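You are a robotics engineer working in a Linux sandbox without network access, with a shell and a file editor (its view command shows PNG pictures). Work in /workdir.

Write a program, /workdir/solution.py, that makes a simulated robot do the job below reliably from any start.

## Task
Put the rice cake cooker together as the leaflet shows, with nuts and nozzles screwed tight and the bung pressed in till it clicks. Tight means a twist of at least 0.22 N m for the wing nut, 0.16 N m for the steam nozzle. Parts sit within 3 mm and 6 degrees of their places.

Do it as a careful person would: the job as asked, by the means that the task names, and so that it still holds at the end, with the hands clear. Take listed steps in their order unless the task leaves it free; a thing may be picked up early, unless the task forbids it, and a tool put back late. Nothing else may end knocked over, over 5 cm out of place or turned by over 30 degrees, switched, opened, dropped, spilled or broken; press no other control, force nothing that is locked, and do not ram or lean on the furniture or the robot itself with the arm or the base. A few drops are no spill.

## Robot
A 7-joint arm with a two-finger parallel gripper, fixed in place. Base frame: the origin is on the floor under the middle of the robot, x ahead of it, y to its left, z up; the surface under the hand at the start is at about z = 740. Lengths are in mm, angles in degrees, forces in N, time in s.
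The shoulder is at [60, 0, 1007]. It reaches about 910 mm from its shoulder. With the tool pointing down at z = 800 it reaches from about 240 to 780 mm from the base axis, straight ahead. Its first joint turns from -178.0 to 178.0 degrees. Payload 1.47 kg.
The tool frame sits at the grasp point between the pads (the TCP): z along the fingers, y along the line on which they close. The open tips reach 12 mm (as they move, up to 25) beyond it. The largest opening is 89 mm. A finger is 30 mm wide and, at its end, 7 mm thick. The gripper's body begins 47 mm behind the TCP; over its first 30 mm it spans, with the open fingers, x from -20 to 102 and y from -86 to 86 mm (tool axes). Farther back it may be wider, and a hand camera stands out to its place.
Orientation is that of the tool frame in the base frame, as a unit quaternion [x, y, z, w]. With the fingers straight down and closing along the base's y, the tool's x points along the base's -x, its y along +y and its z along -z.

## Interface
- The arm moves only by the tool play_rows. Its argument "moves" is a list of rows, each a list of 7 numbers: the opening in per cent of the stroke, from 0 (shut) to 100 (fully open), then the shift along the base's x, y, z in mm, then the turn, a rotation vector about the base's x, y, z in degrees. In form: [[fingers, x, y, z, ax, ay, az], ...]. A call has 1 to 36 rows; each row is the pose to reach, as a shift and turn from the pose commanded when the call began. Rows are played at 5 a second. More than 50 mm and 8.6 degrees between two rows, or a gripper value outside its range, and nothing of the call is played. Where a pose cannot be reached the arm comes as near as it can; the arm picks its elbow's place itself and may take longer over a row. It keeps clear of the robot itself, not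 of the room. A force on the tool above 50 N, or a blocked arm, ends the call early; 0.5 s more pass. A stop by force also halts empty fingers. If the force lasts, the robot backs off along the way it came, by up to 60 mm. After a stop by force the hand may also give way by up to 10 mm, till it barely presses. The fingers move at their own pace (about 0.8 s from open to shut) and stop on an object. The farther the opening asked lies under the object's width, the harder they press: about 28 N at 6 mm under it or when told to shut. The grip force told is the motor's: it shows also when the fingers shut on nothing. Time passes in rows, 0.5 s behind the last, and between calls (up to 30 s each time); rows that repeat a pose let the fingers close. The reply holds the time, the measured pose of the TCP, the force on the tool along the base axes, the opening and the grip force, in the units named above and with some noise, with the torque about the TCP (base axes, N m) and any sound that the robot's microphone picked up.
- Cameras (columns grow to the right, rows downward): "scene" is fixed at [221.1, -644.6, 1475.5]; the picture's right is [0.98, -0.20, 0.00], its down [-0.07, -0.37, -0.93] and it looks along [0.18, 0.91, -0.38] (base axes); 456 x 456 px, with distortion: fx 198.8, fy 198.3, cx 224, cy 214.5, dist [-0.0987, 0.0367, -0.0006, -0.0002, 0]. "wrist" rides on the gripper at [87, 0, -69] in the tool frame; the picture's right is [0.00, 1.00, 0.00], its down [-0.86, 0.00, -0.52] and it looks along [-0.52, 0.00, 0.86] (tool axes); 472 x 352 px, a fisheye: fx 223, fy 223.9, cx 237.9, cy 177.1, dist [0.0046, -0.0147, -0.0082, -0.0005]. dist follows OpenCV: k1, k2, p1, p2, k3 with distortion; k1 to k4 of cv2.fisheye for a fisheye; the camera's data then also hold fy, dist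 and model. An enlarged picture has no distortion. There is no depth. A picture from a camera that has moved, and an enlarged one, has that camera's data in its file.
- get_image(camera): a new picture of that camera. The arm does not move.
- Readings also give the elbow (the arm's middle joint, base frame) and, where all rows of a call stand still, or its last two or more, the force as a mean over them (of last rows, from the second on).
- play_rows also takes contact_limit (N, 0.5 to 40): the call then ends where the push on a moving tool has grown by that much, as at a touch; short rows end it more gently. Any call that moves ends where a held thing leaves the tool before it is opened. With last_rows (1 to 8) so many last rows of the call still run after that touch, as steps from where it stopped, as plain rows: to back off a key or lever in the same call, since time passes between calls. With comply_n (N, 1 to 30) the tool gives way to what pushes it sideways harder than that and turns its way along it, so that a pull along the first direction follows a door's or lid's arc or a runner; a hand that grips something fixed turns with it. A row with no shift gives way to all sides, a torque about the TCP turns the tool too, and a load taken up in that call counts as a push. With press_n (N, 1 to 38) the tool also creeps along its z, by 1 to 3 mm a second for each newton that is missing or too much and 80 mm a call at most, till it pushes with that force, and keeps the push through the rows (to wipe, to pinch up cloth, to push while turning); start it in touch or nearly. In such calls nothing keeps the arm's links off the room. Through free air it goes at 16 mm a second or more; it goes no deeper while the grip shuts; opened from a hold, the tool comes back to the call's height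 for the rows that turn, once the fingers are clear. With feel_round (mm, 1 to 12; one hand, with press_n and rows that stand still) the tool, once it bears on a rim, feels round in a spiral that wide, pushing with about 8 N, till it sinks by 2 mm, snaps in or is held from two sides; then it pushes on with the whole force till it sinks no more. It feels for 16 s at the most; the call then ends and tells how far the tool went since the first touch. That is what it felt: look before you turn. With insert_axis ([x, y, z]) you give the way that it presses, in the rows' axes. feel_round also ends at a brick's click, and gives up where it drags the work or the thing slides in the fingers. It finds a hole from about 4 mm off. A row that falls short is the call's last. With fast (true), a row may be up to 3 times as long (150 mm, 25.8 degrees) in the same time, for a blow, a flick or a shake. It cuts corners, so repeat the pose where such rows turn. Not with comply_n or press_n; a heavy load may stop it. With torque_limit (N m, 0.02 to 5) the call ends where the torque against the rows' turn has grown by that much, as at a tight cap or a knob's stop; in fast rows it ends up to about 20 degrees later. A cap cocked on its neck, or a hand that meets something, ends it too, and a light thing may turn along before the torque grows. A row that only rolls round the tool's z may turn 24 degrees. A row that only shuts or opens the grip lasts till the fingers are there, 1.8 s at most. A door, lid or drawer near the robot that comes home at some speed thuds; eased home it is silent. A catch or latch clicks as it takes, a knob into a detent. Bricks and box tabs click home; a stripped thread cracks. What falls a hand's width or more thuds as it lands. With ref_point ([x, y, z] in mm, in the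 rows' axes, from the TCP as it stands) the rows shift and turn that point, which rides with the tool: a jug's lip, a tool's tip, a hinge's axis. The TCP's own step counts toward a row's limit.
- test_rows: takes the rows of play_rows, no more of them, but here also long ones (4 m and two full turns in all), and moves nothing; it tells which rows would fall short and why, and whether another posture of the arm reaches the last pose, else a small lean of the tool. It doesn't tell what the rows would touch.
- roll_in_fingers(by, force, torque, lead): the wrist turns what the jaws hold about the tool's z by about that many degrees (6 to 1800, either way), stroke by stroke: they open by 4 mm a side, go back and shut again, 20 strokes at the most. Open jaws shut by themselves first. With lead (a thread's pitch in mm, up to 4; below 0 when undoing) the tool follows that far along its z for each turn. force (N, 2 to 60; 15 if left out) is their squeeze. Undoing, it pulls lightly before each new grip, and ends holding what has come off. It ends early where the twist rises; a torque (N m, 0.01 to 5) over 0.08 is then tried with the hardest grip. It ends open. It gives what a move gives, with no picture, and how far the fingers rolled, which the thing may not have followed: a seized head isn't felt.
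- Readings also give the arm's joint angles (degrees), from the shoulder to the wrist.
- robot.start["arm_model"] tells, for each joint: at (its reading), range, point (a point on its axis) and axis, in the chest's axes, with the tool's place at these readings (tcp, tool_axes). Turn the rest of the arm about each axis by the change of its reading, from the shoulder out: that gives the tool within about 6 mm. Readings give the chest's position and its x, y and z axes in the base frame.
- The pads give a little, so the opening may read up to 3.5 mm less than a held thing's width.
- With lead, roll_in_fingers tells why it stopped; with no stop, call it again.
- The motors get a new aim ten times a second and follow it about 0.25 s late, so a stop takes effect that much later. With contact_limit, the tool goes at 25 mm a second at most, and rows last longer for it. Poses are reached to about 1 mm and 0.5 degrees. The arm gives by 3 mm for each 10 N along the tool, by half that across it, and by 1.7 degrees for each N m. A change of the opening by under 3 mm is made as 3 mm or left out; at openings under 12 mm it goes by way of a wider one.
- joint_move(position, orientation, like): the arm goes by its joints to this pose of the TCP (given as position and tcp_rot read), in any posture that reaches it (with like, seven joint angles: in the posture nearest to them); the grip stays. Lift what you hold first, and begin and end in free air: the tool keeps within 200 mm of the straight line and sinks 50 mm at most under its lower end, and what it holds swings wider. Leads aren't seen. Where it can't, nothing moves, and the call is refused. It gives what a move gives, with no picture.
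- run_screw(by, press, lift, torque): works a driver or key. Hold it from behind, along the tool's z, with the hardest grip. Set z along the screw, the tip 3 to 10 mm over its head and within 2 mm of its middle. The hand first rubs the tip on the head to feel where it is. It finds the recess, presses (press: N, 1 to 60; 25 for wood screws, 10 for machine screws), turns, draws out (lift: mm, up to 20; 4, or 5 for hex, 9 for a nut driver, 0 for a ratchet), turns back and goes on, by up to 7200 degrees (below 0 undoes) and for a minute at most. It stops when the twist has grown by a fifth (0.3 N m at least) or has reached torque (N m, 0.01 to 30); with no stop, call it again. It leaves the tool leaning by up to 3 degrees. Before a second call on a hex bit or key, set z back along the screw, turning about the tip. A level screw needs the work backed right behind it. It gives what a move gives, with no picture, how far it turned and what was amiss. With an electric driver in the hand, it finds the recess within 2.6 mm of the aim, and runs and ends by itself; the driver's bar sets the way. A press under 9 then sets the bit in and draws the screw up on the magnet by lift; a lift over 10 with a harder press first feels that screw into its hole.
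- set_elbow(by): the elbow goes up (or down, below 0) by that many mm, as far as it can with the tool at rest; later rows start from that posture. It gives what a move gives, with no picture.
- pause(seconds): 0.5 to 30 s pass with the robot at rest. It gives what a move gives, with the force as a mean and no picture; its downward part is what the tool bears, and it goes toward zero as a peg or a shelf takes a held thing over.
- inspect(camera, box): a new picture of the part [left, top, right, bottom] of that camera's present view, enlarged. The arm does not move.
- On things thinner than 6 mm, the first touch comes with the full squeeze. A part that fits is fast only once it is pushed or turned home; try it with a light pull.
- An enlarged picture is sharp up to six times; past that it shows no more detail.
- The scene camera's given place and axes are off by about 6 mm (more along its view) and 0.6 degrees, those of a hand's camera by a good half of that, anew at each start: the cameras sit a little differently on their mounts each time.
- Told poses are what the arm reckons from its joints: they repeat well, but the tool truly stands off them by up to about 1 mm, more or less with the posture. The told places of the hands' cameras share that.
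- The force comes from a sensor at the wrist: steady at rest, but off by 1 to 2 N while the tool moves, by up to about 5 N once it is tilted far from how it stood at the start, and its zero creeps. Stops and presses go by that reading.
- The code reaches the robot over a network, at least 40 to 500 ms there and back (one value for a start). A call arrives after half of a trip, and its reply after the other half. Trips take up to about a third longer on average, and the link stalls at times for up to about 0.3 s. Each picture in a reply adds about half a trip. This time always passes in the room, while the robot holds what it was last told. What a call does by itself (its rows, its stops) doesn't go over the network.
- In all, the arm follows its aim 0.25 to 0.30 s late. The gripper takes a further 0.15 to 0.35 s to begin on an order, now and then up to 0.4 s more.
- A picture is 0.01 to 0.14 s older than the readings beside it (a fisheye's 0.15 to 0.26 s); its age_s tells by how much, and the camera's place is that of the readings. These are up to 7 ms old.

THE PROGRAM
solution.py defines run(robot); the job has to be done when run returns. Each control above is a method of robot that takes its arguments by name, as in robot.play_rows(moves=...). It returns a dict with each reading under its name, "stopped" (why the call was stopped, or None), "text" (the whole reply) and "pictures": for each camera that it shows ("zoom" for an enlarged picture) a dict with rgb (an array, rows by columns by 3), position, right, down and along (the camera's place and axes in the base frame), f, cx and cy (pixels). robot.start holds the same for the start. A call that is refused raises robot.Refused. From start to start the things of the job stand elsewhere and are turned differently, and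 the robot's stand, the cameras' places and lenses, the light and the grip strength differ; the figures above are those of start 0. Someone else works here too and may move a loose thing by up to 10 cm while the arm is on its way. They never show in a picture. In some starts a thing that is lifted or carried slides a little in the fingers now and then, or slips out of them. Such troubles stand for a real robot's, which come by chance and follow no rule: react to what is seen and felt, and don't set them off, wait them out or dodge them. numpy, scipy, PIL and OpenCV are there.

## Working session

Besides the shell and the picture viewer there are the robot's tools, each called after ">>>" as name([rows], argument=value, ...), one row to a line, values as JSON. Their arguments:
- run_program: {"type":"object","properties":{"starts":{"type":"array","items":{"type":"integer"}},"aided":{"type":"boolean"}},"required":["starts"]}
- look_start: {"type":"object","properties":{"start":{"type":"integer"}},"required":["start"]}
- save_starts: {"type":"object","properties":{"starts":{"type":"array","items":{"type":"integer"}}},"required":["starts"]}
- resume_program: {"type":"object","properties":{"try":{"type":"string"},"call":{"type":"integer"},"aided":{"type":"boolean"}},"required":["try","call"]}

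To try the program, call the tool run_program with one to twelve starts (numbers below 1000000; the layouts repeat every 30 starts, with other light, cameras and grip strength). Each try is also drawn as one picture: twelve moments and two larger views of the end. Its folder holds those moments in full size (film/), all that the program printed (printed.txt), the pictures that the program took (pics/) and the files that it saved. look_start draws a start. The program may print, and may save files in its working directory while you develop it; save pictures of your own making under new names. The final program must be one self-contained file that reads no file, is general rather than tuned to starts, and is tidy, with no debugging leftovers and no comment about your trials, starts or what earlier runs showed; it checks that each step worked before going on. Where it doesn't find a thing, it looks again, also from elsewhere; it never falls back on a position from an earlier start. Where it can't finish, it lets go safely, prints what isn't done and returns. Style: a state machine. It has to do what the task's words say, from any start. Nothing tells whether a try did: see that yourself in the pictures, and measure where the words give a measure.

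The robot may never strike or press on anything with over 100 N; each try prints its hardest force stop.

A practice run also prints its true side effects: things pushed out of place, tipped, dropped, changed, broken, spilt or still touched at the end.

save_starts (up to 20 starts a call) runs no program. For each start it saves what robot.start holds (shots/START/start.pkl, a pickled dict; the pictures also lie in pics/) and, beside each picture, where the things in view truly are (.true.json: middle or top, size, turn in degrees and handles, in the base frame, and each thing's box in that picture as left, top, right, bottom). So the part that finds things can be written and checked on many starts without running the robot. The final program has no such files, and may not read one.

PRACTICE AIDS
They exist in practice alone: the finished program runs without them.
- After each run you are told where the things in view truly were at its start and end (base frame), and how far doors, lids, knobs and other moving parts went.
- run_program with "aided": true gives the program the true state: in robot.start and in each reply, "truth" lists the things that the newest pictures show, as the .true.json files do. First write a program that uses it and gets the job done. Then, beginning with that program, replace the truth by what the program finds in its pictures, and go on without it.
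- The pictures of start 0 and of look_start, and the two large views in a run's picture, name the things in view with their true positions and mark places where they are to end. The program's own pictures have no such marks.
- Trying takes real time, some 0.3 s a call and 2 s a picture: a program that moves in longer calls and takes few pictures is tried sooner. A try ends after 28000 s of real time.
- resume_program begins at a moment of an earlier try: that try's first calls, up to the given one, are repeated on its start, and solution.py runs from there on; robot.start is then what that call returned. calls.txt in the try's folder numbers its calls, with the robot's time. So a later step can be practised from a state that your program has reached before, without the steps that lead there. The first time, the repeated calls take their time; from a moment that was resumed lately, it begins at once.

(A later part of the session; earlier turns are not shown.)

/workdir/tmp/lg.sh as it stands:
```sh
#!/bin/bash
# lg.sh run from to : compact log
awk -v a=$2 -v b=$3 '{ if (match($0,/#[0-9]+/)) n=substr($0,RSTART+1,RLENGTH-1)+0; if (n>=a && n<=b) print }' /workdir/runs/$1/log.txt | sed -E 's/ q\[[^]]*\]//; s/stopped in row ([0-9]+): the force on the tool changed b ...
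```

>>> run_program(starts=[30,31,32,33,34,35,36,37,38,39,40,41], aided=true)

```text
start 30: the program ran to its end; ended at 884 s after 496 calls; force stops 0; side effects: bumbong nut0 is still touched; picture: runs/039_start30/film.png
truly, at the start (base frame, mm): cooker drum middle [530.0, 440.0, 800.0], turned -41.0 degrees; splash plate middle [775.0, 261.0, 786.0], turned 54.0 degrees; sealing ring middle [655.0, 77.0, 744.0], turned 140.0 degrees; cooker lid middle [397.0, 722.0, 755.0], turned -58.0 degrees; bamboo tube middle [135.0, 515.0, 795.0], turned -98.0 degrees; bamboo tube middle [260.0, 526.0, 795.0], turned -170.0 degrees; bamboo tube middle [98.0, 600.0, 795.0], turned -29.0 degrees; wing nut middle [292.0, 427.0, 748.0], turned -16.0 degrees; wing nut middle [570.0, 175.0, 748.0], turned 125.0 degrees; steam nozzle middle [453.0, 283.0, 751.0], turned -125.0 degrees; steam nozzle middle [390.0, 335.0, 751.0], turned 158.0 degrees; steam nozzle middle [339.0, 382.0, 751.0], turned -58.0 degrees; filler bung middle [605.0, 265.0, 755.0], turned 169.0 degrees
truly, at the end (base frame, mm): cooker drum middle [499.0, 409.0, 800.0], turned -42.0 degrees; sealing ring middle [502.0, 407.0, 844.0], turned 174.0 degrees; cooker lid middle [501.0, 407.0, 863.0], turned -41.0 degrees; bamboo tube middle [135.0, 515.0, 795.0], turned -98.0 degrees; bamboo tube middle [260.0, 526.0, 795.0], turned -170.0 degrees; bamboo tube middle [98.0, 600.0, 795.0], turned -29.0 degrees; wing nut middle [568.0, 481.0, 888.0], turned -47.0 degrees; wing nut middle [434.0, 333.0, 864.0], turned 132.0 degrees; steam nozzle middle [667.0, 129.0, 760.0], turned -167.0 degrees; steam nozzle middle [230.0, 633.0, 751.0], turned -131.0 degrees; steam nozzle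 middle [456.0, 234.0, 760.0], turned -153.0 degrees; filler bung middle [605.0, 265.0, 755.0], turned 169.0 degrees; cooker leaflet middle [915.0, 468.0, 873.0], turned -44.0 degrees
Trouble in carry: the cooker is not where it was
Trouble in carry: the cooker is not where it was
Trouble in carry: the cooker is not where it was
Trouble in carry: the cooker is not where it was

start 31: the program ran to its end; ended at 1520 s after 700 calls; force stops 0; side effects: none; picture: runs/039_start31/film.png
truly, at the start (base frame, mm): cooker drum middle [507.0, 46.0, 800.0], turned -95.0 degrees; splash plate middle [595.0, -190.0, 786.0], turned -93.0 degrees; sealing ring middle [400.0, -257.0, 744.0], turned 17.0 degrees; cooker lid middle [589.0, 364.0, 755.0], turned -95.0 degrees; bamboo tube middle [319.0, 434.0, 795.0], turned 19.0 degrees; bamboo tube middle [410.0, 418.0, 795.0], turned -5.0 degrees; bamboo tube middle [329.0, 354.0, 795.0], turned 97.0 degrees; wing nut middle [421.0, 234.0, 748.0], turned -140.0 degrees; wing nut middle [337.0, 48.0, 748.0], turned -11.0 degrees; steam nozzle middle [349.0, 139.0, 751.0], turned 160.0 degrees; steam nozzle middle [291.0, 122.0, 751.0], turned 116.0 degrees; steam nozzle middle [317.0, -66.0, 751.0], turned 40.0 degrees; filler bung middle [541.0, -343.0, 755.0], turned -85.0 degrees
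truly, at the end (base frame, mm): cooker drum middle [503.0, 50.0, 800.0], turned -97.0 degrees; sealing ring middle [502.0, 48.0, 844.0], turned 57.0 degrees; cooker lid middle [502.0, 48.0, 863.0], turned -97.0 degrees; bamboo tube middle [502.0, 48.0, 940.0], turned 44.0 degrees; bamboo tube middle [495.0, -2.0, 940.0], turned 28.0 degrees; bamboo tube middle [508.0, 98.0, 940.0], turned 127.0 degrees; wing nut middle [403.0, 60.0, 863.0], turned 165.0 degrees; wing nut middle [602.0, 35.0, 863.0], turned -41.0 degrees; steam nozzle middle [496.0, -1.0, 891.0], turned 98.0 degrees; steam nozzle middle [508.0, 98.0, 891.0], turned -92.0 degrees; steam nozzle middle [502.0, 48.0, 891.0], turned -81.0 degrees; filler bung middle [516.0, 159.0, 843.0], turned 26.0 degrees; cooker leaflet middle [813.0, -156.0, 873.0], turned -86.0 degrees
Trouble in pick: the fingers closed to 33 mm
Trouble in transfer: the part slipped out of the fingers
The cooker is together.

start 32: the program ran to its end; ended at 1546 s after 807 calls; force stops 0; side effects: none; picture: runs/039_start32/film.png
truly, at the start (base frame, mm): cooker drum middle [345.0, 490.0, 800.0], turned -45.0 degrees; splash plate middle [585.0, 391.0, 786.0], turned 48.0 degrees; sealing ring middle [430.0, 255.0, 744.0], turned 43.0 degrees; cooker lid middle [287.0, 792.0, 755.0], turned -33.0 degrees; bamboo tube middle [-17.0, 715.0, 795.0], turned 25.0 degrees; bamboo tube middle [149.0, 625.0, 795.0], turned 151.0 degrees; bamboo tube middle [76.0, 673.0, 795.0], turned -30.0 degrees; wing nut middle [100.0, 508.0, 748.0], turned -151.0 degrees; wing nut middle [612.0, 188.0, 748.0], turned -151.0 degrees; steam nozzle middle [283.0, 314.0, 751.0], turned -99.0 degrees; steam nozzle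 middle [84.0, 583.0, 751.0], turned -39.0 degrees; steam nozzle middle [158.0, 463.0, 751.0], turned -94.0 degrees; filler bung middle [720.0, 275.0, 755.0], turned -79.0 degrees
truly, at the end (base frame, mm): cooker drum middle [338.0, 496.0, 800.0], turned -52.0 degrees; cooker lid middle [339.0, 494.0, 863.0], turned -52.0 degrees; bamboo tube middle [370.0, 455.0, 940.0], turned 56.0 degrees; bamboo tube middle [340.0, 494.0, 940.0], turned -178.0 degrees; bamboo tube middle [309.0, 534.0, 940.0], turned 10.0 degrees; wing nut middle [419.0, 555.0, 863.0], turned 0.0 degrees; wing nut middle [261.0, 433.0, 863.0], turned -147.0 degrees; steam nozzle middle [339.0, 494.0, 891.0], turned -58.0 degrees; steam nozzle middle [370.0, 455.0, 891.0], turned -54.0 degrees; steam nozzle middle [309.0, 534.0, 891.0], turned -49.0 degrees; filler bung middle [271.0, 582.0, 843.0], turned 26.0 degrees
Trouble in transfer: the part slipped out of the fingers
Trouble in transfer: the part slipped out of the fingers
Trouble in carry: the part slipped out of the fingers
The cooker is together.

start 33: the program ran to its end; ended at 1464 s after 704 calls; force stops 0; side effects: none; picture: runs/039_start33/film.png
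truly, at the start (base frame, mm): cooker drum middle [461.0, 392.0, 800.0], turned -47.0 degrees; splash plate middle [671.0, 296.0, 786.0], turned -49.0 degrees; sealing ring middle [566.0, 148.0, 744.0], turned -45.0 degrees; cooker lid middle [324.0, 653.0, 755.0], turned -108.0 degrees; bamboo tube middle [109.0, 523.0, 795.0], turned -153.0 degrees; bamboo tube middle [175.0, 394.0, 795.0], turned -147.0 degrees; bamboo tube middle [229.0, 498.0, 795.0], turned 1.0 degrees; wing nut middle [263.0, 422.0, 748.0], turned 32.0 degrees; wing nut middle [399.0, 203.0, 751.0], turned -10.0 degrees; steam nozzle middle [340.0, 259.0, 751.0], turned 159.0 degrees; steam nozzle middle [301.0, 330.0, 751.0], turned -117.0 degrees; steam nozzle middle [483.0, 67.0, 751.0], turned 21.0 degrees; filler bung middle [702.0, 94.0, 755.0], turned -54.0 degrees
truly, at the end (base frame, mm): cooker drum middle [459.0, 391.0, 800.0], turned -51.0 degrees; sealing ring middle [460.0, 389.0, 844.0], turned -22.0 degrees; cooker lid middle [461.0, 388.0, 863.0], turned -51.0 degrees; bamboo tube middle [493.0, 349.0, 940.0], turned -108.0 degrees; bamboo tube middle [429.0, 426.0, 940.0], turned -88.0 degrees; bamboo tube middle [461.0, 388.0, 940.0], turned 58.0 degrees; wing nut middle [538.0, 451.0, 863.0], turned 166.0 degrees; wing nut middle [383.0, 326.0, 863.0], turned -147.0 degrees; steam nozzle middle [429.0, 427.0, 891.0], turned -10.0 degrees; steam nozzle middle [492.0, 349.0, 891.0], turned 161.0 degrees; steam nozzle middle [461.0, 388.0, 891.0], turned -46.0 degrees; filler bung middle [390.0, 476.0, 843.0], turned 67.0 degrees; cooker leaflet middle [840.0, 477.0, 873.0], turned -55.0 degrees
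Trouble in transfer: the part slipped out of the fingers
Trouble in transfer: the part slipped out of the fingers
The cooker is together.

start 34: the program ran to its end; ended at 1398 s after 690 calls; force stops 0; side effects: none; picture: runs/039_start34/film.png
truly, at the start (base frame, mm): cooker drum middle [470.0, 123.0, 800.0], turned -179.0 degrees; splash plate middle [550.0, -78.0, 786.0], turned -92.0 degrees; sealing ring middle [348.0, -211.0, 744.0], turned -162.0 degrees; cooker lid middle [530.0, 502.0, 755.0], turned 143.0 degrees; bamboo tube middle [425.0, 279.0, 795.0], turned 65.0 degrees; bamboo tube middle [299.0, 456.0, 795.0], turned -99.0 degrees; bamboo tube middle [288.0, 523.0, 795.0], turned 119.0 degrees; wing nut middle [349.0, -50.0, 748.0], turned -114.0 degrees; wing nut middle [292.0, -6.0, 748.0], turned -28.0 degrees; steam nozzle middle [267.0, 323.0, 751.0], turned 160.0 degrees; steam nozzle middle [336.0, 369.0, 751.0], turned 30.0 degrees; steam nozzle middle [506.0, 296.0, 751.0], turned -44.0 degrees; filler bung middle [495.0, -240.0, 755.0], turned -137.0 degrees
truly, at the end (base frame, mm): cooker drum middle [471.0, 123.0, 800.0], turned 170.0 degrees; sealing ring middle [468.0, 124.0, 844.0], turned -120.0 degrees; cooker lid middle [468.0, 124.0, 863.0], turned -10.0 degrees; bamboo tube middle [468.0, 124.0, 940.0], turned -43.0 degrees; bamboo tube middle [418.0, 133.0, 940.0], turned -171.0 degrees; bamboo tube middle [517.0, 115.0, 940.0], turned 42.0 degrees; wing nut middle [485.0, 222.0, 863.0], turned -5.0 degrees; wing nut middle [451.0, 25.0, 863.0], turned 126.0 degrees; steam nozzle middle [468.0, 124.0, 891.0], turned -57.0 degrees; steam nozzle middle [517.0, 116.0, 891.0], turned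 -92.0 degrees; steam nozzle middle [419.0, 133.0, 891.0], turned 30.0 degrees; filler bung middle [578.0, 105.0, 843.0], turned -117.0 degrees; cooker leaflet middle [756.0, -128.0, 873.0], turned -82.0 degrees
Trouble in pick: the fingers closed to 28 mm
The cooker is together.

start 35: the program ran to its end; ended at 1451 s after 645 calls; force stops 0; side effects: none; picture: runs/039_start35/film.png
truly, at the start (base frame, mm): cooker drum middle [332.0, 412.0, 800.0], turned -45.0 degrees; splash plate middle [567.0, 323.0, 786.0], turned -38.0 degrees; sealing ring middle [444.0, 162.0, 744.0], turned -34.0 degrees; cooker lid middle [227.0, 692.0, 755.0], turned -28.0 degrees; bamboo tube middle [411.0, 566.0, 795.0], turned -137.0 degrees; bamboo tube middle [134.0, 373.0, 795.0], turned 56.0 degrees; bamboo tube middle [88.0, 536.0, 795.0], turned 168.0 degrees; wing nut middle [25.0, 580.0, 748.0], turned -65.0 degrees; wing nut middle [286.0, 219.0, 748.0], turned -13.0 degrees; steam nozzle middle [113.0, 475.0, 751.0], turned -172.0 degrees; steam nozzle middle [204.0, 320.0, 751.0], turned -81.0 degrees; steam nozzle middle [151.0, 516.0, 751.0], turned -167.0 degrees; filler bung middle [677.0, 181.0, 755.0], turned -92.0 degrees; cooker leaflet middle [732.0, 445.0, 873.0], turned -40.0 degrees
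truly, at the end (base frame, mm): cooker drum middle [329.0, 411.0, 800.0], turned -52.0 degrees; cooker lid middle [331.0, 409.0, 863.0], turned -52.0 degrees; bamboo tube middle [301.0, 448.0, 940.0], turned -67.0 degrees; bamboo tube middle [332.0, 408.0, 940.0], turned 105.0 degrees; bamboo tube middle [362.0, 369.0, 940.0], turned -151.0 degrees; wing nut middle [409.0, 470.0, 863.0], turned -10.0 degrees; wing nut middle [251.0, 348.0, 863.0], turned 35.0 degrees; steam nozzle middle [301.0, 448.0, 891.0], turned -45.0 degrees; steam nozzle middle [331.0, 409.0, 891.0], turned -18.0 degrees; steam nozzle middle [362.0, 369.0, 891.0], turned -56.0 degrees; filler bung middle [262.0, 497.0, 843.0], turned 21.0 degrees; cooker leaflet middle [732.0, 445.0, 873.0], turned -40.0 degrees
The cooker is together.

start 36: the program ran to its end; ended at 1452 s after 646 calls; force stops 0; side effects: none; picture: runs/039_start36/film.png
truly, at the start (base frame, mm): cooker drum middle [404.0, 479.0, 800.0], turned -138.0 degrees; splash plate middle [577.0, 325.0, 786.0], turned -134.0 degrees; sealing ring middle [460.0, 184.0, 744.0], turned -45.0 degrees; cooker lid middle [205.0, 749.0, 755.0], turned 168.0 degrees; bamboo tube middle [104.0, 444.0, 795.0], turned 62.0 degrees; bamboo tube middle [93.0, 606.0, 795.0], turned -141.0 degrees; bamboo tube middle [98.0, 536.0, 795.0], turned 15.0 degrees; wing nut middle [21.0, 495.0, 748.0], turned 98.0 degrees; wing nut middle [717.0, 170.0, 748.0], turned -27.0 degrees; steam nozzle middle [218.0, 409.0, 751.0], turned 177.0 degrees; steam nozzle middle [184.0, 503.0, 751.0], turned -30.0 degrees; steam nozzle middle [319.0, 224.0, 751.0], turned -43.0 degrees; filler bung middle [646.0, 155.0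, 755.0], turned -138.0 degrees
truly, at the end (base frame, mm): cooker drum middle [402.0, 481.0, 800.0], turned -144.0 degrees; sealing ring middle [399.0, 479.0, 844.0], turned -21.0 degrees; cooker lid middle [399.0, 480.0, 863.0], turned 36.0 degrees; bamboo tube middle [358.0, 450.0, 940.0], turned 14.0 degrees; bamboo tube middle [399.0, 480.0, 940.0], turned 168.0 degrees; bamboo tube middle [439.0, 509.0, 940.0], turned -35.0 degrees; wing nut middle [459.0, 399.0, 863.0], turned 174.0 degrees; wing nut middle [341.0, 560.0, 863.0], turned 36.0 degrees; steam nozzle middle [359.0, 450.0, 891.0], turned -17.0 degrees; steam nozzle middle [440.0, 509.0, 891.0], turned -47.0 degrees; steam nozzle middle [399.0, 480.0, 891.0], turned -38.0 degrees; filler bung middle [490.0, 546.0, 843.0], turned -117.0 degrees
Trouble in pick: the fingers closed to 33 mm
The cooker is together.

start 37: the program ran to its end; ended at 1365 s after 653 calls; force stops 0; side effects: none; picture: runs/039_start37/film.png
truly, at the start (base frame, mm): cooker drum middle [340.0, -348.0, 800.0], turned -134.0 degrees; splash plate middle [236.0, -583.0, 786.0], turned -132.0 degrees; sealing ring middle [66.0, -465.0, 744.0], turned -156.0 degrees; cooker lid middle [663.0, -279.0, 755.0], turned 141.0 degrees; bamboo tube middle [532.0, -82.0, 795.0], turned -41.0 degrees; bamboo tube middle [497.0, 15.0, 795.0], turned -76.0 degrees; bamboo tube middle [550.0, -163.0, 795.0], turned 87.0 degrees; wing nut middle [397.0, -156.0, 748.0], turned 148.0 degrees; wing nut middle [319.0, -161.0, 748.0], turned -143.0 degrees; steam nozzle middle [444.0, -477.0, 751.0], turned 156.0 degrees; steam nozzle middle [463.0, -180.0, 751.0], turned -159.0 degrees; steam nozzle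 middle [455.0, -105.0, 751.0], turned 70.0 degrees; filler bung middle [215.0, -740.0, 755.0], turned -68.0 degrees
truly, at the end (base frame, mm): cooker drum middle [339.0, -339.0, 800.0], turned -145.0 degrees; sealing ring middle [338.0, -340.0, 844.0], turned -129.0 degrees; cooker lid middle [338.0, -341.0, 863.0], turned 35.0 degrees; bamboo tube middle [337.0, -341.0, 940.0], turned 34.0 degrees; bamboo tube middle [297.0, -370.0, 940.0], turned 137.0 degrees; bamboo tube middle [378.0, -312.0, 940.0], turned 141.0 degrees; wing nut middle [394.0, -422.0, 863.0], turned 167.0 degrees; wing nut middle [279.0, -259.0, 863.0], turned -89.0 degrees; steam nozzle middle [379.0, -312.0, 891.0], turned -117.0 degrees; steam nozzle middle [338.0, -341.0, 891.0], turned -123.0 degrees; steam nozzle middle [297.0, -370.0, 891.0], turned -163.0 degrees; filler bung middle [428.0, -276.0, 843.0], turned 45.0 degrees
The cooker is together.

start 38: the program ran to its end; ended at 1483 s after 687 calls; force stops 0; side effects: none; picture: runs/039_start38/film.png
truly, at the start (base frame, mm): cooker drum middle [426.0, 399.0, 800.0], turned -55.0 degrees; splash plate middle [619.0, 277.0, 786.0], turned 135.0 degrees; sealing ring middle [606.0, 24.0, 744.0], turned 28.0 degrees; cooker lid middle [296.0, 692.0, 755.0], turned -147.0 degrees; bamboo tube middle [153.0, 440.0, 795.0], turned 142.0 degrees; bamboo tube middle [24.0, 555.0, 795.0], turned 58.0 degrees; bamboo tube middle [117.0, 601.0, 795.0], turned 122.0 degrees; wing nut middle [42.0, 473.0, 748.0], turned 151.0 degrees; wing nut middle [407.0, 170.0, 751.0], turned 18.0 degrees; steam nozzle middle [285.0, 286.0, 751.0], turned -78.0 degrees; steam nozzle middle [186.0, 494.0,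 751.0], turned 23.0 degrees; steam nozzle middle [187.0, 351.0, 751.0], turned -163.0 degrees; filler bung middle [535.0, 157.0, 755.0], turned -53.0 degrees
truly, at the end (base frame, mm): cooker drum middle [417.0, 407.0, 800.0], turned -72.0 degrees; sealing ring middle [418.0, 404.0, 844.0], turned 55.0 degrees; cooker lid middle [419.0, 404.0, 863.0], turned -72.0 degrees; bamboo tube middle [419.0, 404.0, 940.0], turned 172.0 degrees; bamboo tube middle [404.0, 451.0, 940.0], turned 72.0 degrees; bamboo tube middle [434.0, 356.0, 940.0], turned 145.0 degrees; wing nut middle [514.0, 435.0, 863.0], turned 166.0 degrees; wing nut middle [323.0, 374.0, 863.0], turned 11.0 degrees; steam nozzle middle [434.0, 356.0, 891.0], turned -26.0 degrees; steam nozzle middle [419.0, 404.0, 891.0], turned -138.0 degrees; steam nozzle middle [403.0, 452.0, 891.0], turned -123.0 degrees; filler bung middle [384.0, 511.0, 843.0], turned 36.0 degrees
Trouble in pick: the fingers closed to 32 mm
Trouble in carry: the part slipped out of the fingers
The cooker is together.

start 39: the program ran to its end; ended at 1503 s after 713 calls; force stops 0; side effects: none; picture: runs/039_start39/film.png
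truly, at the start (base frame, mm): cooker drum middle [310.0, 464.0, 800.0], turned 137.0 degrees; splash plate middle [566.0, 395.0, 786.0], turned -43.0 degrees; sealing ring middle [455.0, 228.0, 744.0], turned -150.0 degrees; cooker lid middle [173.0, 779.0, 755.0], turned -148.0 degrees; bamboo tube middle [-68.0, 685.0, 795.0], turned 36.0 degrees; bamboo tube middle [26.0, 611.0, 795.0], turned -99.0 degrees; bamboo tube middle [180.0, 567.0, 795.0], turned -138.0 degrees; wing nut middle [26.0, 528.0, 748.0], turned -9.0 degrees; wing nut middle [120.0, 601.0, 748.0], turned 13.0 degrees; steam nozzle middle [53.0, 456.0, 751.0], turned 167.0 degrees; steam nozzle middle [193.0, 351.0, 751.0], turned 80.0 degrees; steam nozzle middle [122.0, 406.0, 751.0], turned 91.0 degrees; filler bung middle [622.0, 173.0, 755.0], turned -96.0 degrees
truly, at the end (base frame, mm): cooker drum middle [311.0, 454.0, 800.0], turned 124.0 degrees; sealing ring middle [309.0, 455.0, 844.0], turned -131.0 degrees; cooker lid middle [309.0, 456.0, 863.0], turned 124.0 degrees; bamboo tube middle [-68.0, 685.0, 795.0], turned 36.0 degrees; bamboo tube middle [26.0, 611.0, 795.0], turned -99.0 degrees; bamboo tube middle [180.0, 567.0, 795.0], turned -138.0 degrees; wing nut middle [392.0, 512.0, 863.0], turned -155.0 degrees; wing nut middle [227.0, 400.0, 863.0], turned -171.0 degrees; steam nozzle middle [337.0, 415.0, 891.0], turned -56.0 degrees; steam nozzle middle [281.0, 497.0, 891.0], turned -32.0 degrees; steam nozzle middle [309.0, 456.0, 891.0], turned -33.0 degrees; filler bung middle [371.0, 365.0, 848.0], turned 22.0 degrees; cooker leaflet middle [792.0, 484.0, 873.0], turned -49.0 degrees
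Trouble in press: the bung did not click
Trouble in press: the bung did not click
Trouble in press: the bung did not click
Trouble in press: the bung did not click

start 40: the program ran to its end; ended at 745 s after 422 calls; force stops 0; side effects: none; picture: runs/039_start40/film.png
truly, at the start (base frame, mm): cooker drum middle [449.0, 440.0, 800.0], turned -134.0 degrees; splash plate middle [706.0, 323.0, 786.0], turned 67.0 degrees; sealing ring middle [496.0, 133.0, 744.0], turned 129.0 degrees; cooker lid middle [287.0, 715.0, 755.0], turned -22.0 degrees; bamboo tube middle [254.0, 494.0, 795.0], turned -84.0 degrees; bamboo tube middle [82.0, 589.0, 795.0], turned -72.0 degrees; bamboo tube middle [154.0, 592.0, 795.0], turned -129.0 degrees; wing nut middle [120.0, 512.0, 748.0], turned 42.0 degrees; wing nut middle [650.0, 163.0, 748.0], turned 43.0 degrees; steam nozzle middle [205.0, 358.0, 751.0], turned -151.0 degrees; steam nozzle middle [157.0, 442.0, 751.0], turned 98.0 degrees; steam nozzle middle [328.0, 240.0, 751.0], turned -166.0 degrees; filler bung middle [723.0, 110.0, 755.0], turned 67.0 degrees
truly, at the end (base frame, mm): cooker drum middle [447.0, 437.0, 800.0], turned -135.0 degrees; sealing ring middle [445.0, 439.0, 846.0], turned 160.0 degrees; cooker lid middle [445.0, 435.0, 866.0], turned -135.0 degrees; bamboo tube middle [254.0, 494.0, 795.0], turned -84.0 degrees; bamboo tube middle [82.0, 589.0, 795.0], turned -72.0 degrees; bamboo tube middle [154.0, 592.0, 795.0], turned -129.0 degrees; wing nut middle [79.0, 693.0, 751.0], turned 39.0 degrees; wing nut middle [650.0, 163.0, 748.0], turned 43.0 degrees; steam nozzle middle [205.0, 358.0, 751.0], turned -151.0 degrees; steam nozzle middle [157.0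, 442.0, 751.0], turned 98.0 degrees; steam nozzle middle [328.0, 240.0, 751.0], turned -166.0 degrees; filler bung middle [723.0, 110.0, 755.0], turned 67.0 degrees
Trouble in reseat: the fingers met something on the way down
Trouble in carry: the part slipped out of the fingers
Trouble in survey: the cooker's edges are not where they should be
Trouble in survey: the cooker's edges are not where they should be
Trouble in survey: the cooker's edges are not where they should be

start 41: the program ran to its end; ended at 1609 s after 771 calls; force stops 0; side effects: none; picture: runs/039_start41/film.png
truly, at the start (base frame, mm): cooker drum middle [451.0, 313.0, 800.0], turned -45.0 degrees; splash plate middle [713.0, 227.0, 786.0], turned 45.0 degrees; sealing ring middle [669.0, -23.0, 744.0], turned -29.0 degrees; cooker lid middle [308.0, 605.0, 755.0], turned -119.0 degrees; bamboo tube middle [148.0, 413.0, 795.0], turned -79.0 degrees; bamboo tube middle [238.0, 323.0, 795.0], turned -136.0 degrees; bamboo tube middle [179.0, 502.0, 795.0], turned -64.0 degrees; wing nut middle [472.0, 94.0, 748.0], turned 130.0 degrees; wing nut middle [570.0, 108.0, 748.0], turned -148.0 degrees; steam nozzle middle [627.0, 385.0, 751.0], turned 63.0 degrees; steam nozzle middle [546.0, 163.0, 751.0], turned -102.0 degrees; steam nozzle middle [277.0, 238.0, 751.0], turned -101.0 degrees; filler bung middle [845.0, 93.0, 755.0], turned -67.0 degrees
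truly, at the end (base frame, mm): cooker drum middle [446.0, 312.0, 800.0], turned -47.0 degrees; sealing ring middle [447.0, 311.0, 844.0], turned 9.0 degrees; cooker lid middle [448.0, 311.0, 863.0], turned 133.0 degrees; bamboo tube middle [414.0, 346.0, 940.0], turned -23.0 degrees; bamboo tube middle [483.0, 275.0, 940.0], turned 117.0 degrees; bamboo tube middle [448.0, 311.0, 940.0], turned 172.0 degrees; wing nut middle [376.0, 242.0, 863.0], turned 15.0 degrees; wing nut middle [521.0, 379.0, 863.0], turned -6.0 degrees; steam nozzle middle [483.0, 274.0, 891.0], turned -40.0 degrees; steam nozzle middle [448.0, 311.0, 891.0], turned -45.0 degrees; steam nozzle middle [414.0, 347.0, 891.0], turned -40.0 degrees; filler bung middle [371.0, 392.0, 843.0], turned 57.0 degrees
Trouble in transfer: the part slipped out of the fingers
Trouble in pick: the fingers closed to 32 mm
Trouble in transfer: the part slipped out of the fingers
The cooker is together.
```

```bash
cd /workdir; grep -n -E "TROUBLE|FIT.*drum" runs/039_start30/log.txt | cut -c1-210 | tail -32
```

```text
60:    FIT #70 drumx2 1pic spr0 share 0.47 hits 119 moved [-0.0, 0.4, 0.0] [0.0, 0.0, -0.3] before err[0.4, 0.0, 0.0] yaw-0.2 tilt 0/0 after err[0.4, 0.4, 0.0] yaw-0.5 tilt 0/0
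73:    FIT #83 drumx3 2pic spr0 share 0.69 hits 403 moved [0.4, -0.3, 0.0] [0.0, 0.0, 0.3] before err[0.4, 0.4, 0.0] yaw-0.5 tilt 0/0 after err[0.8, 0.1, 0.0] yaw-0.2 tilt 0/0
101:    FIT #109 drumx4 2pic spr0 share 0.59 hits 377 moved [0.0, -0.2, 0.0] [0.0, 0.0, 0.0] before err[0.8, 0.1, 0.0] yaw-0.2 tilt 0/0 after err[0.8, -0.1, 0.0] yaw-0.2 tilt 0/0
183:    FIT #187 drumx4 2pic spr0 share 0.57 hits 364 moved [0.1, 0.0, 0.0] [0.0, 0.0, -1.1] before err[-1.1, -0.3, 0.0] yaw0.8 tilt 0/0 after err[-0.9, -0.2, 0.0] yaw-0.3 tilt 0/0
184:    FIT #187 drumx4 2pic spr0 share 0.33 hits 213 moved [-3.7, 3.4, 0.0] [0.0, 0.0, 1.7] before err[4.1, -4.9, 0.0] yaw-3.2 tilt 0/0 after err[0.4, -1.6, 0.0] yaw-1.5 tilt 0/0
185:    FIT #187 drumx4 2pic spr0 share 0.20 hits 126 moved [-1.8, 0.3, 0.0] [0.0, 0.0, -0.4] before err[9.0, -9.9, 0.0] yaw-7.2 tilt 0/0 after err[7.3, -9.5, 0.0] yaw-7.6 tilt 0/0
186:    FIT #187 drumx4 2pic spr0 share 0.20 hits 121 moved [-1.8, 1.0, 0.0] [0.0, 0.0, -0.2] before err[13.6, -15.2, 0.0] yaw-11.2 tilt 0/0 after err[11.8, -14.2, 0.0] yaw-11.4 tilt 0/0
187:    FIT #187 drumx4 2pic spr0 share 0.16 hits 99 moved [-2.1, 0.3, 0.0] [0.0, 0.0, -0.5] before err[17.8, -20.8, 0.0] yaw-15.2 tilt 0/0 after err[15.7, -20.5, 0.0] yaw-15.8 tilt 0/0
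188:    FIT #187 drumx4 2pic spr0 share 0.14 hits 90 moved [-1.4, 0.1, 0.0] [0.0, 0.0, -0.7] before err[21.5, -26.6, 0.0] yaw-19.2 tilt 0/0 after err[20.2, -26.5, 0.0] yaw-20.0 tilt 0/0
189:    FIT #187 drumx4 2pic spr0 share 0.15 hits 101 moved [-1.5, 0.8, 0.0] [0.0, 0.0, -0.3] before err[24.9, -32.8, 0.0] yaw-23.2 tilt 0/0 after err[23.4, -31.9, 0.0] yaw-23.5 tilt 0/0
225:    FIT #222 drumx4 1pic spr0 share 0.42 hits 168 moved [-0.0, 0.2, 0.0] [0.0, 0.0, 0.0] before err[-0.9, -0.2, 0.0] yaw-0.3 tilt 0/0 after err[-1.0, -0.0, 0.0] yaw-0.3 tilt 0/0
277:    FIT #266 drumx5 2pic spr0 share 0.57 hits 387 moved [1.5, 0.2, 0.0] [0.0, 0.0, 0.7] before err[-2.0, -0.0, 0.0] yaw-0.3 tilt 0/0 after err[-0.5, 0.1, 0.0] yaw0.5 tilt 0/0
278:    FIT #266 drumx5 2pic spr0 share 0.34 hits 234 moved [-2.0, 3.4, 0.0] [0.0, 0.0, 3.0] before err[3.2, -4.7, 0.0] yaw-4.3 tilt 0/0 after err[1.0, -1.4, 0.0] yaw-1.2 tilt 0/0
279:    FIT #266 drumx5 2pic spr0 share 0.22 hits 151 moved [0.3, 1.4, 0.0] [0.0, 0.0, 1.2] before err[8.0, -9.8, 0.0] yaw-8.3 tilt 0/0 after err[8.3, -8.4, 0.0] yaw-7.1 tilt 0/0
280:    FIT #266 drumx5 2pic spr0 share 0.20 hits 134 moved [0.1, 2.9, 0.0] [0.0, 0.0, 2.0] before err[12.5, -15.2, 0.0] yaw-12.3 tilt 0/0 after err[12.5, -12.4, 0.0] yaw-10.3 tilt 0/0
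281:    FIT #266 drumx5 2pic spr0 share 0.14 hits 94 moved [0.3, 3.1, 0.0] [0.0, 0.0, 2.2] before err[16.5, -20.9, 0.0] yaw-16.3 tilt 0/0 after err[16.7, -17.9, 0.0] yaw-14.1 tilt 0/0
282:    FIT #266 drumx5 2pic spr0 share 0.17 hits 112 moved [0.5, 2.6, 0.0] [0.0, 0.0, 1.9] before err[20.2, -26.8, 0.0] yaw-20.3 tilt 0/0 after err[20.5, -24.3, 0.0] yaw-18.4 tilt 0/0
283:    FIT #266 drumx5 2pic spr0 share 0.16 hits 113 moved [1.0, 2.0, 0.0] [0.0, 0.0, 1.5] before err[23.4, -33.0, 0.0] yaw-24.3 tilt 0/0 after err[24.4, -31.0, 0.0] yaw-22.7 tilt 0/0
327:    FIT #308 drumx5 1pic spr0 share 0.29 hits 114 moved [-0.7, 0.3, 0.0] [0.0, 0.0, -0.3] before err[-0.5, 0.1, 0.0] yaw0.5 tilt 0/0 after err[-1.2, 0.5, 0.0] yaw0.2 tilt 0/0
328:!! TROUBLE carry the cooker is not where it was
349:    FIT #346 drumx5 7pic spr0 share 0.84 hits 2363 moved [0.7, -0.3, 0.0] [0.0, 0.0, -0.0] before err[-1.2, 0.5, 0.0] yaw0.2 tilt 0/0 after err[-0.5, 0.2, 0.0] yaw0.2 tilt 0/0
350:    FIT #346 drumx5 7pic spr0 share 0.43 hits 1205 moved [0.1, 0.0, 0.0] [0.0, 0.0, 0.1] before err[-0.5, 0.2, 0.0] yaw0.2 tilt 0/0 after err[-0.4, 0.2, 0.0] yaw0.3 tilt 0/0
376:    FIT #372 drumx5 1pic spr0 share 0.29 hits 115 moved [-1.2, 0.2, 0.0] [0.0, 0.0, -0.0] before err[-0.4, 0.2, 0.0] yaw0.3 tilt 0/0 after err[-1.6, 0.4, 0.0] yaw0.2 tilt 0/0
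377:!! TROUBLE carry the cooker is not where it was
398:    FIT #408 drumx5 6pic spr0 share 0.83 hits 1923 moved [1.2, -0.2, 0.0] [0.0, 0.0, 0.1] before err[-1.6, 0.4, 0.0] yaw0.2 tilt 0/0 after err[-0.4, 0.2, 0.0] yaw0.3 tilt 0/0
399:    FIT #408 drumx5 6pic spr0 share 0.48 hits 1107 moved [-0.0, -0.0, 0.0] [0.0, 0.0, 0.1] before err[-0.4, 0.2, 0.0] yaw0.3 tilt 0/0 after err[-0.4, 0.2, 0.0] yaw0.4 tilt 0/0
419:    FIT #425 drumx5 1pic spr0 share 0.28 hits 111 moved [-1.0, 0.2, 0.0] [0.0, 0.0, -0.2] before err[-0.4, 0.2, 0.0] yaw0.4 tilt 0/0 after err[-1.4, 0.4, 0.0] yaw0.2 tilt 0/0
420:!! TROUBLE carry the cooker is not where it was
441:    FIT #463 drumx5 7pic spr0 share 0.84 hits 2349 moved [0.9, -0.2, 0.0] [0.0, 0.0, 0.1] before err[-1.4, 0.4, 0.0] yaw0.2 tilt 0/0 after err[-0.5, 0.2, 0.0] yaw0.3 tilt 0/0
442:    FIT #463 drumx5 7pic spr0 share 0.43 hits 1215 moved [0.1, -0.0, 0.0] [0.0, 0.0, 0.1] before err[-0.5, 0.2, 0.0] yaw0.3 tilt 0/0 after err[-0.4, 0.2, 0.0] yaw0.3 tilt 0/0
479:    FIT #496 drumx5 1pic spr0 share 0.28 hits 113 moved [-0.9, 0.4, 0.0] [0.0, 0.0, -0.2] before err[-0.4, 0.2, 0.0] yaw0.3 tilt 0/0 after err[-1.3, 0.6, 0.0] yaw0.1 tilt 0/0
480:!! TROUBLE carry the cooker is not where it was
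```

```bash
cd /workdir; grep -n -E "^== .* press" runs/039_start39/log.txt; for r in 31 32 33 34 35 36 37 38 39 41; do echo $r $(grep -E "press_n" runs/039_start$r/log.txt | grep heard | sed -E "s/.*'press_n': ([0-9]+).*p(\[[^]]*\]).*F(\[[^]]*\]).*'heard': ([^,}]*).*/\1 \2 \3 \4/"); done; n=$(grep -m1 -E "^== .* press" runs/039_start39/log.txt | sed -E 's/== #([0-9]+).*/\1/'); tmp/lg.sh 039_start39 $((n-6)) $((n+12)) 260
```

```text
615:== #551 t1216.8 press seat bung 
657:== #602 t1306.1 press seat bung 
699:== #651 t1393.4 press seat bung 
741:== #702 t1480.9 press seat bung 
31 24 [519.1, 159.8, 870.4] [-0.83, -0.89, 21.75] 'snap'
32 21 [271.9, 584.2, 867.1] [0.16, -2.45, 18.95] 'snap'
33 18 [390.5, 477.3, 867.4] [-1.78, -3.03, 15.92] 'snap'
34 18 [579.0, 105.0, 867.4] [-2.08, 0.24, 15.47] 'snap'
35 24 [262.2, 498.9, 864.7] [-1.69, -0.77, 20.75] 'snap'
36 18 [490.6, 546.6, 867.2] [-0.69, -2.81, 15.35] 'snap'
37 24 [430.1, -278.0, 864.6] [-0.94, 1.29, 21.27] 'snap'
38 18 [386.1, 512.3, 867.1] [-0.96, -2.02, 15.42] 'snap'
39
41 27 [373.9, 393.8, 864.4] [-1.31, 0.19, 24.59] 'snap'
 #545 t1207.0 play 2 [0,0,0,32,0,0,0] p[621.8,173.9,811.6] w25.9 F[-0.1,-0.5,0.3] M-0.01 
== #545 t1207.0 carry seat bung 
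 #546 t1211.0 play 16 [0,-238.9,207.3,112,0,0,116] p[383.6,381.3,923.6] w25.9 F[-0.6,-0.7,0.9] M0.01 
 #547 t1211.9 set_ {'by': 200} p[383.6,381.3,923.7] w25.9 F[-0.4,-0.6,0.7] M0.0 {'out of reach,approached as far as the arm can': 'row 1'}
 FIT #549 drumx9 1pic spr0 share 0.69 hits 257 moved [-0.5,-0.4,0] [0,0,0] before err[-0.9,-0.3,0] yaw0.2 tilt 0/0 after err[-1.5,-0.7,0] yaw0.2 tilt 0/0
== #549 t1211.9 insert seat bung 
 #550 t1214.5 play 2 [0,-0.6,-0.5,-37,0,0,0] p[383.3,381,886.8] w25.9 F[-0.4,-0.6,0.9] M0.0 
 #551 t1216.8 play 8 [0,0,0,-14,0,0,0] {cl3} p[383.8,381.3,878.1] w25.9 F[-0.2,-0.5,1.9] M0.0 TOUCH r8 
 FOOT #551 bung 10.4
== #551 t1216.8 press seat bung 
 #552 t1219.1 play 8 [0,0,0,0,0,0,0] {'press_n': 8,'comply_n': 2} p[383.6,381.1,876.6] w25.9 F[-0.74,-1.06,6.48] M0.01 
 #553 t1221.3 play 8 [0,0,0,0,0,0,0] {'press_n': 14,'comply_n': 2} p[383.7,381.2,873.4] w25.9 F[-2.02,-2.45,11.95] M0.0 
 #554 t1223.6 play 8 [0,0,0,0,0,0,0] {'press_n': 18,'comply_n': 2} p[383.5,381.1,872.9] w25.9 F[-2.09,-2.56,16.99] M0.0 
 #555 t1225.9 play 8 [0,0,0,0,0,0,0] {'press_n': 21,'comply_n': 2} p[383.3,381,872.3] w25.9 F[-1.72,-2.14,20.29] M0.0 
 #556 t1228.1 play 8 [0,0,0,0,0,0,0] {'press_n': 24,'comply_n': 2} p[383.2,381.2,869.4] w25.9 F[-1.57,-1.95,22.29] M0.01 
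 #557 t1230.4 play 8 [0,0,0,0,0,0,0] {'press_n': 27,'comply_n': 2} p[383.5,381.4,864.6] w25.9 F[-1.63,-1.89,24.39] M0.0 
 #558 t1232.6 play 8 [0,0,0,0,0,0,0] {'press_n': 30,'comply_n': 2} p[383.9,381,864.3] w25.9 F[-1.58,-2.46,29.34] M0.06 
 #559 t1234.9 play 8 [0,0,0,0,0,0,0] {'press_n': 2} p[380.6,377.3,865.5] w25.9 F[2.12,2.49,6.06] M-0.01 
 #560 t1236.2 play 1 [45,0,0,0,0,0,0] p[379.4,375.8,863.5] w40.5 F[0.13,0.24,1.01] M-0.01 
 #561 t1238.2 play 3 [45,0,0,60,0,0,0] p[379.2,375.9,923.1] w40.5 F[-0.5,-0.7,0.7] M-0.01 
!! TROUBLE press the bung did not click
== #561 t1238.2 recover seat bung 
 #562 t1239.5 play 1 [54.6,0,0,0,0,0,0] p[379.2,375.9,923.1] w48.3 F[-0.45,-0.75,0.65] M-0.01 
 #563 t1240.8 play 3 [54.6,0,0,70,0,0,0] p[378.7,376,992.8] w48.3 F[-0.6,-0.8,0.3] M-0.01 
== #563 t1240.8 survey seat bung 
```

```bash
cd /workdir; grep -E "^==|TROUBLE|SEATED|HELD|FOOT" runs/039_start40/log.txt | cut -c1-200 | head -60
```

```text
== #0 t0 survey seat None 
== #29 t48.9 take_stock seat None 
== #29 t48.9 look_closer seat None 
== #29 t48.9 choose seat None 
== #29 t48.9 pick seat splash plate splash plate tilt 0 at [704.0, 321.0, 786.0] r720 lean 12 seat
== #40 t84.5 carry seat splash plate 
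== #41 t89.2 insert seat splash plate 
    HELD #43 splash plate share 0.93 slid [0.9, 0.0, -0.3] [-0.0, -1.2, 0.0] before err[-0.2, 0.3, -0.6] yaw tilt 0/0 after err[-0.1, 0.3, -0.0] yaw tilt 1/0
    FOOT #45 splash plate 0.8
== #45 t100.6 release seat splash plate 
== #47 t103.8 check seat splash plate 
    SEATED #54 splash plate 0.77 off [-0.9, 0.0, 0.1] tilt 0.1 nominal err[0.6, 0.9, 0.0] yaw tilt 0/0
== #54 t113.2 choose seat splash plate 
== #54 t113.2 pick seat sealing ring sealing ring tilt 0 at [497.0, 135.0, 744.0] r457 lean 0 seat
== #65 t130.9 carry seat sealing ring 
== #68 t135.7 insert seat sealing ring 
    HELD #70 sealing ring share 0.79 slid [0.1, -0.8, 1.1] [-0.1, 0.0, 0.2] before err[-0.1, 0.7, 0.8] yaw tilt 0/0 after err[-0.5, 1.5, -0.4] yaw tilt 0/0
    FOOT #72 sealing ring 8.7
== #73 t145.7 insert seat sealing ring 
    HELD #75 sealing ring share 0.74 slid [-0.2, 0.3, 1.0] [0.3, 0.2, -0.1] before err[-0.5, 1.4, -0.8] yaw tilt 0/0 after err[-0.5, 0.9, -1.3] yaw tilt 0/0
    FOOT #77 sealing ring 8.0
== #78 t153.4 insert seat sealing ring 
    HELD #80 sealing ring share 0.79 slid [-0.1, 0.1, 0.4] [-0.0, -0.1, 0.1] before err[-0.9, 1.1, -0.4] yaw tilt 0/0 after err[-0.8, 1.1, -0.8] yaw tilt 0/0
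    FOOT #82 sealing ring 7.4
== #83 t161.1 insert seat sealing ring 
    HELD #85 sealing ring share 0.76 slid [-0.1, 0.1, -0.7] [-0.1, 0.1, 0.3] before err[-0.5, 0.2, -1.1] yaw tilt 0/0 after err[-0.1, 0.4, -0.6] yaw tilt 0/0
    FOOT #87 sealing ring 5.9
== #87 t167.8 release seat sealing ring 
== #89 t171.0 check seat sealing ring 
    SEATED #96 sealing ring 0.88 off [-0.6, 2.3, 2.4] tilt 1.3 nominal err[0.6, -2.5, -2.0] yaw tilt 0/2
== #96 t179.8 reseat seat sealing ring 
!! TROUBLE reseat the fingers met something on the way down
== #100 t190.2 recover seat sealing ring 
== #102 t193.0 survey seat sealing ring 
== #135 t245.9 take_stock seat sealing ring 
== #135 t245.9 look_closer seat sealing ring 
== #135 t245.9 choose seat sealing ring 
== #135 t245.9 check seat sealing ring 
    SEATED #142 sealing ring 0.85 off [-0.1, 0.1, -0.1] tilt 1.3 nominal err[0.1, -0.4, 0.4] yaw tilt 1/2
== #142 t270.6 choose seat sealing ring 
== #142 t270.6 pick seat lid lid tilt 0 at [287.0, 714.0, 755.0] r749 lean 12 seat
== #153 t290.4 carry seat lid 
== #155 t296.4 insert seat lid 
    HELD #157 lid share 0.93 slid [0.4, -0.1, -1.1] [0.0, -0.3, 0.1] before err[0.6, 0.1, -0.4] yaw-0.1 tilt 0/0 after err[0.8, 0.3, 0.8] yaw-0.2 tilt 0/0
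    FOOT #159 lid 5.3
== #160 t303.8 insert seat lid 
    HELD #162 lid share 0.95 slid [-0.1, 0.4, 0.5] [-0.2, 0.3, 0.1] before err[-0.0, 0.3, 0.9] yaw-0.2 tilt 0/1 after err[0.1, -0.1, 0.3] yaw-0.4 tilt 0/1
    FOOT #164 lid 3.6
== #164 t310.2 release seat lid 
== #166 t313.4 check seat lid 
    SEATED #173 lid 0.83 off [0.3, 0.1, 3.2] tilt 1.7 nominal err[-0.1, 0.5, -3.0] yaw-0.5 tilt 0/2
== #173 t323.4 reseat seat lid 
== #179 t336.2 insert seat lid 
    HELD #181 lid share 0.94 slid [0.5, -0.4, -0.2] [0.3, 0.9, 0.7] before err[-0.3, -0.0, 0.5] yaw1.0 tilt 2/2 after err[0.2, 0.5, 0.7] yaw0.3 tilt 2/2
    FOOT #183 lid 7.8
== #184 t343.2 insert seat lid 
    HELD #186 lid share 0.95 slid [-1.0, 0.1, 3.7] [-0.4, -0.8, 0.1] before err[0.8, 0.2, 4.7] yaw0.2 tilt 0/1 after err[0.5, -0.0, 0.9] yaw0.1 tilt 1/1
    FOOT #188 lid 4.0
== #189 t350.6 insert seat lid 
    HELD #191 lid share 0.95 slid [0.3, -0.1, 0.1] [-0.7, -0.4, 0.1] before err[-0.5, 0.3, 1.2] yaw-0.3 tilt 0/1 after err[-0.3, 0.3, 1.2] yaw-0.5 tilt 1/1
```

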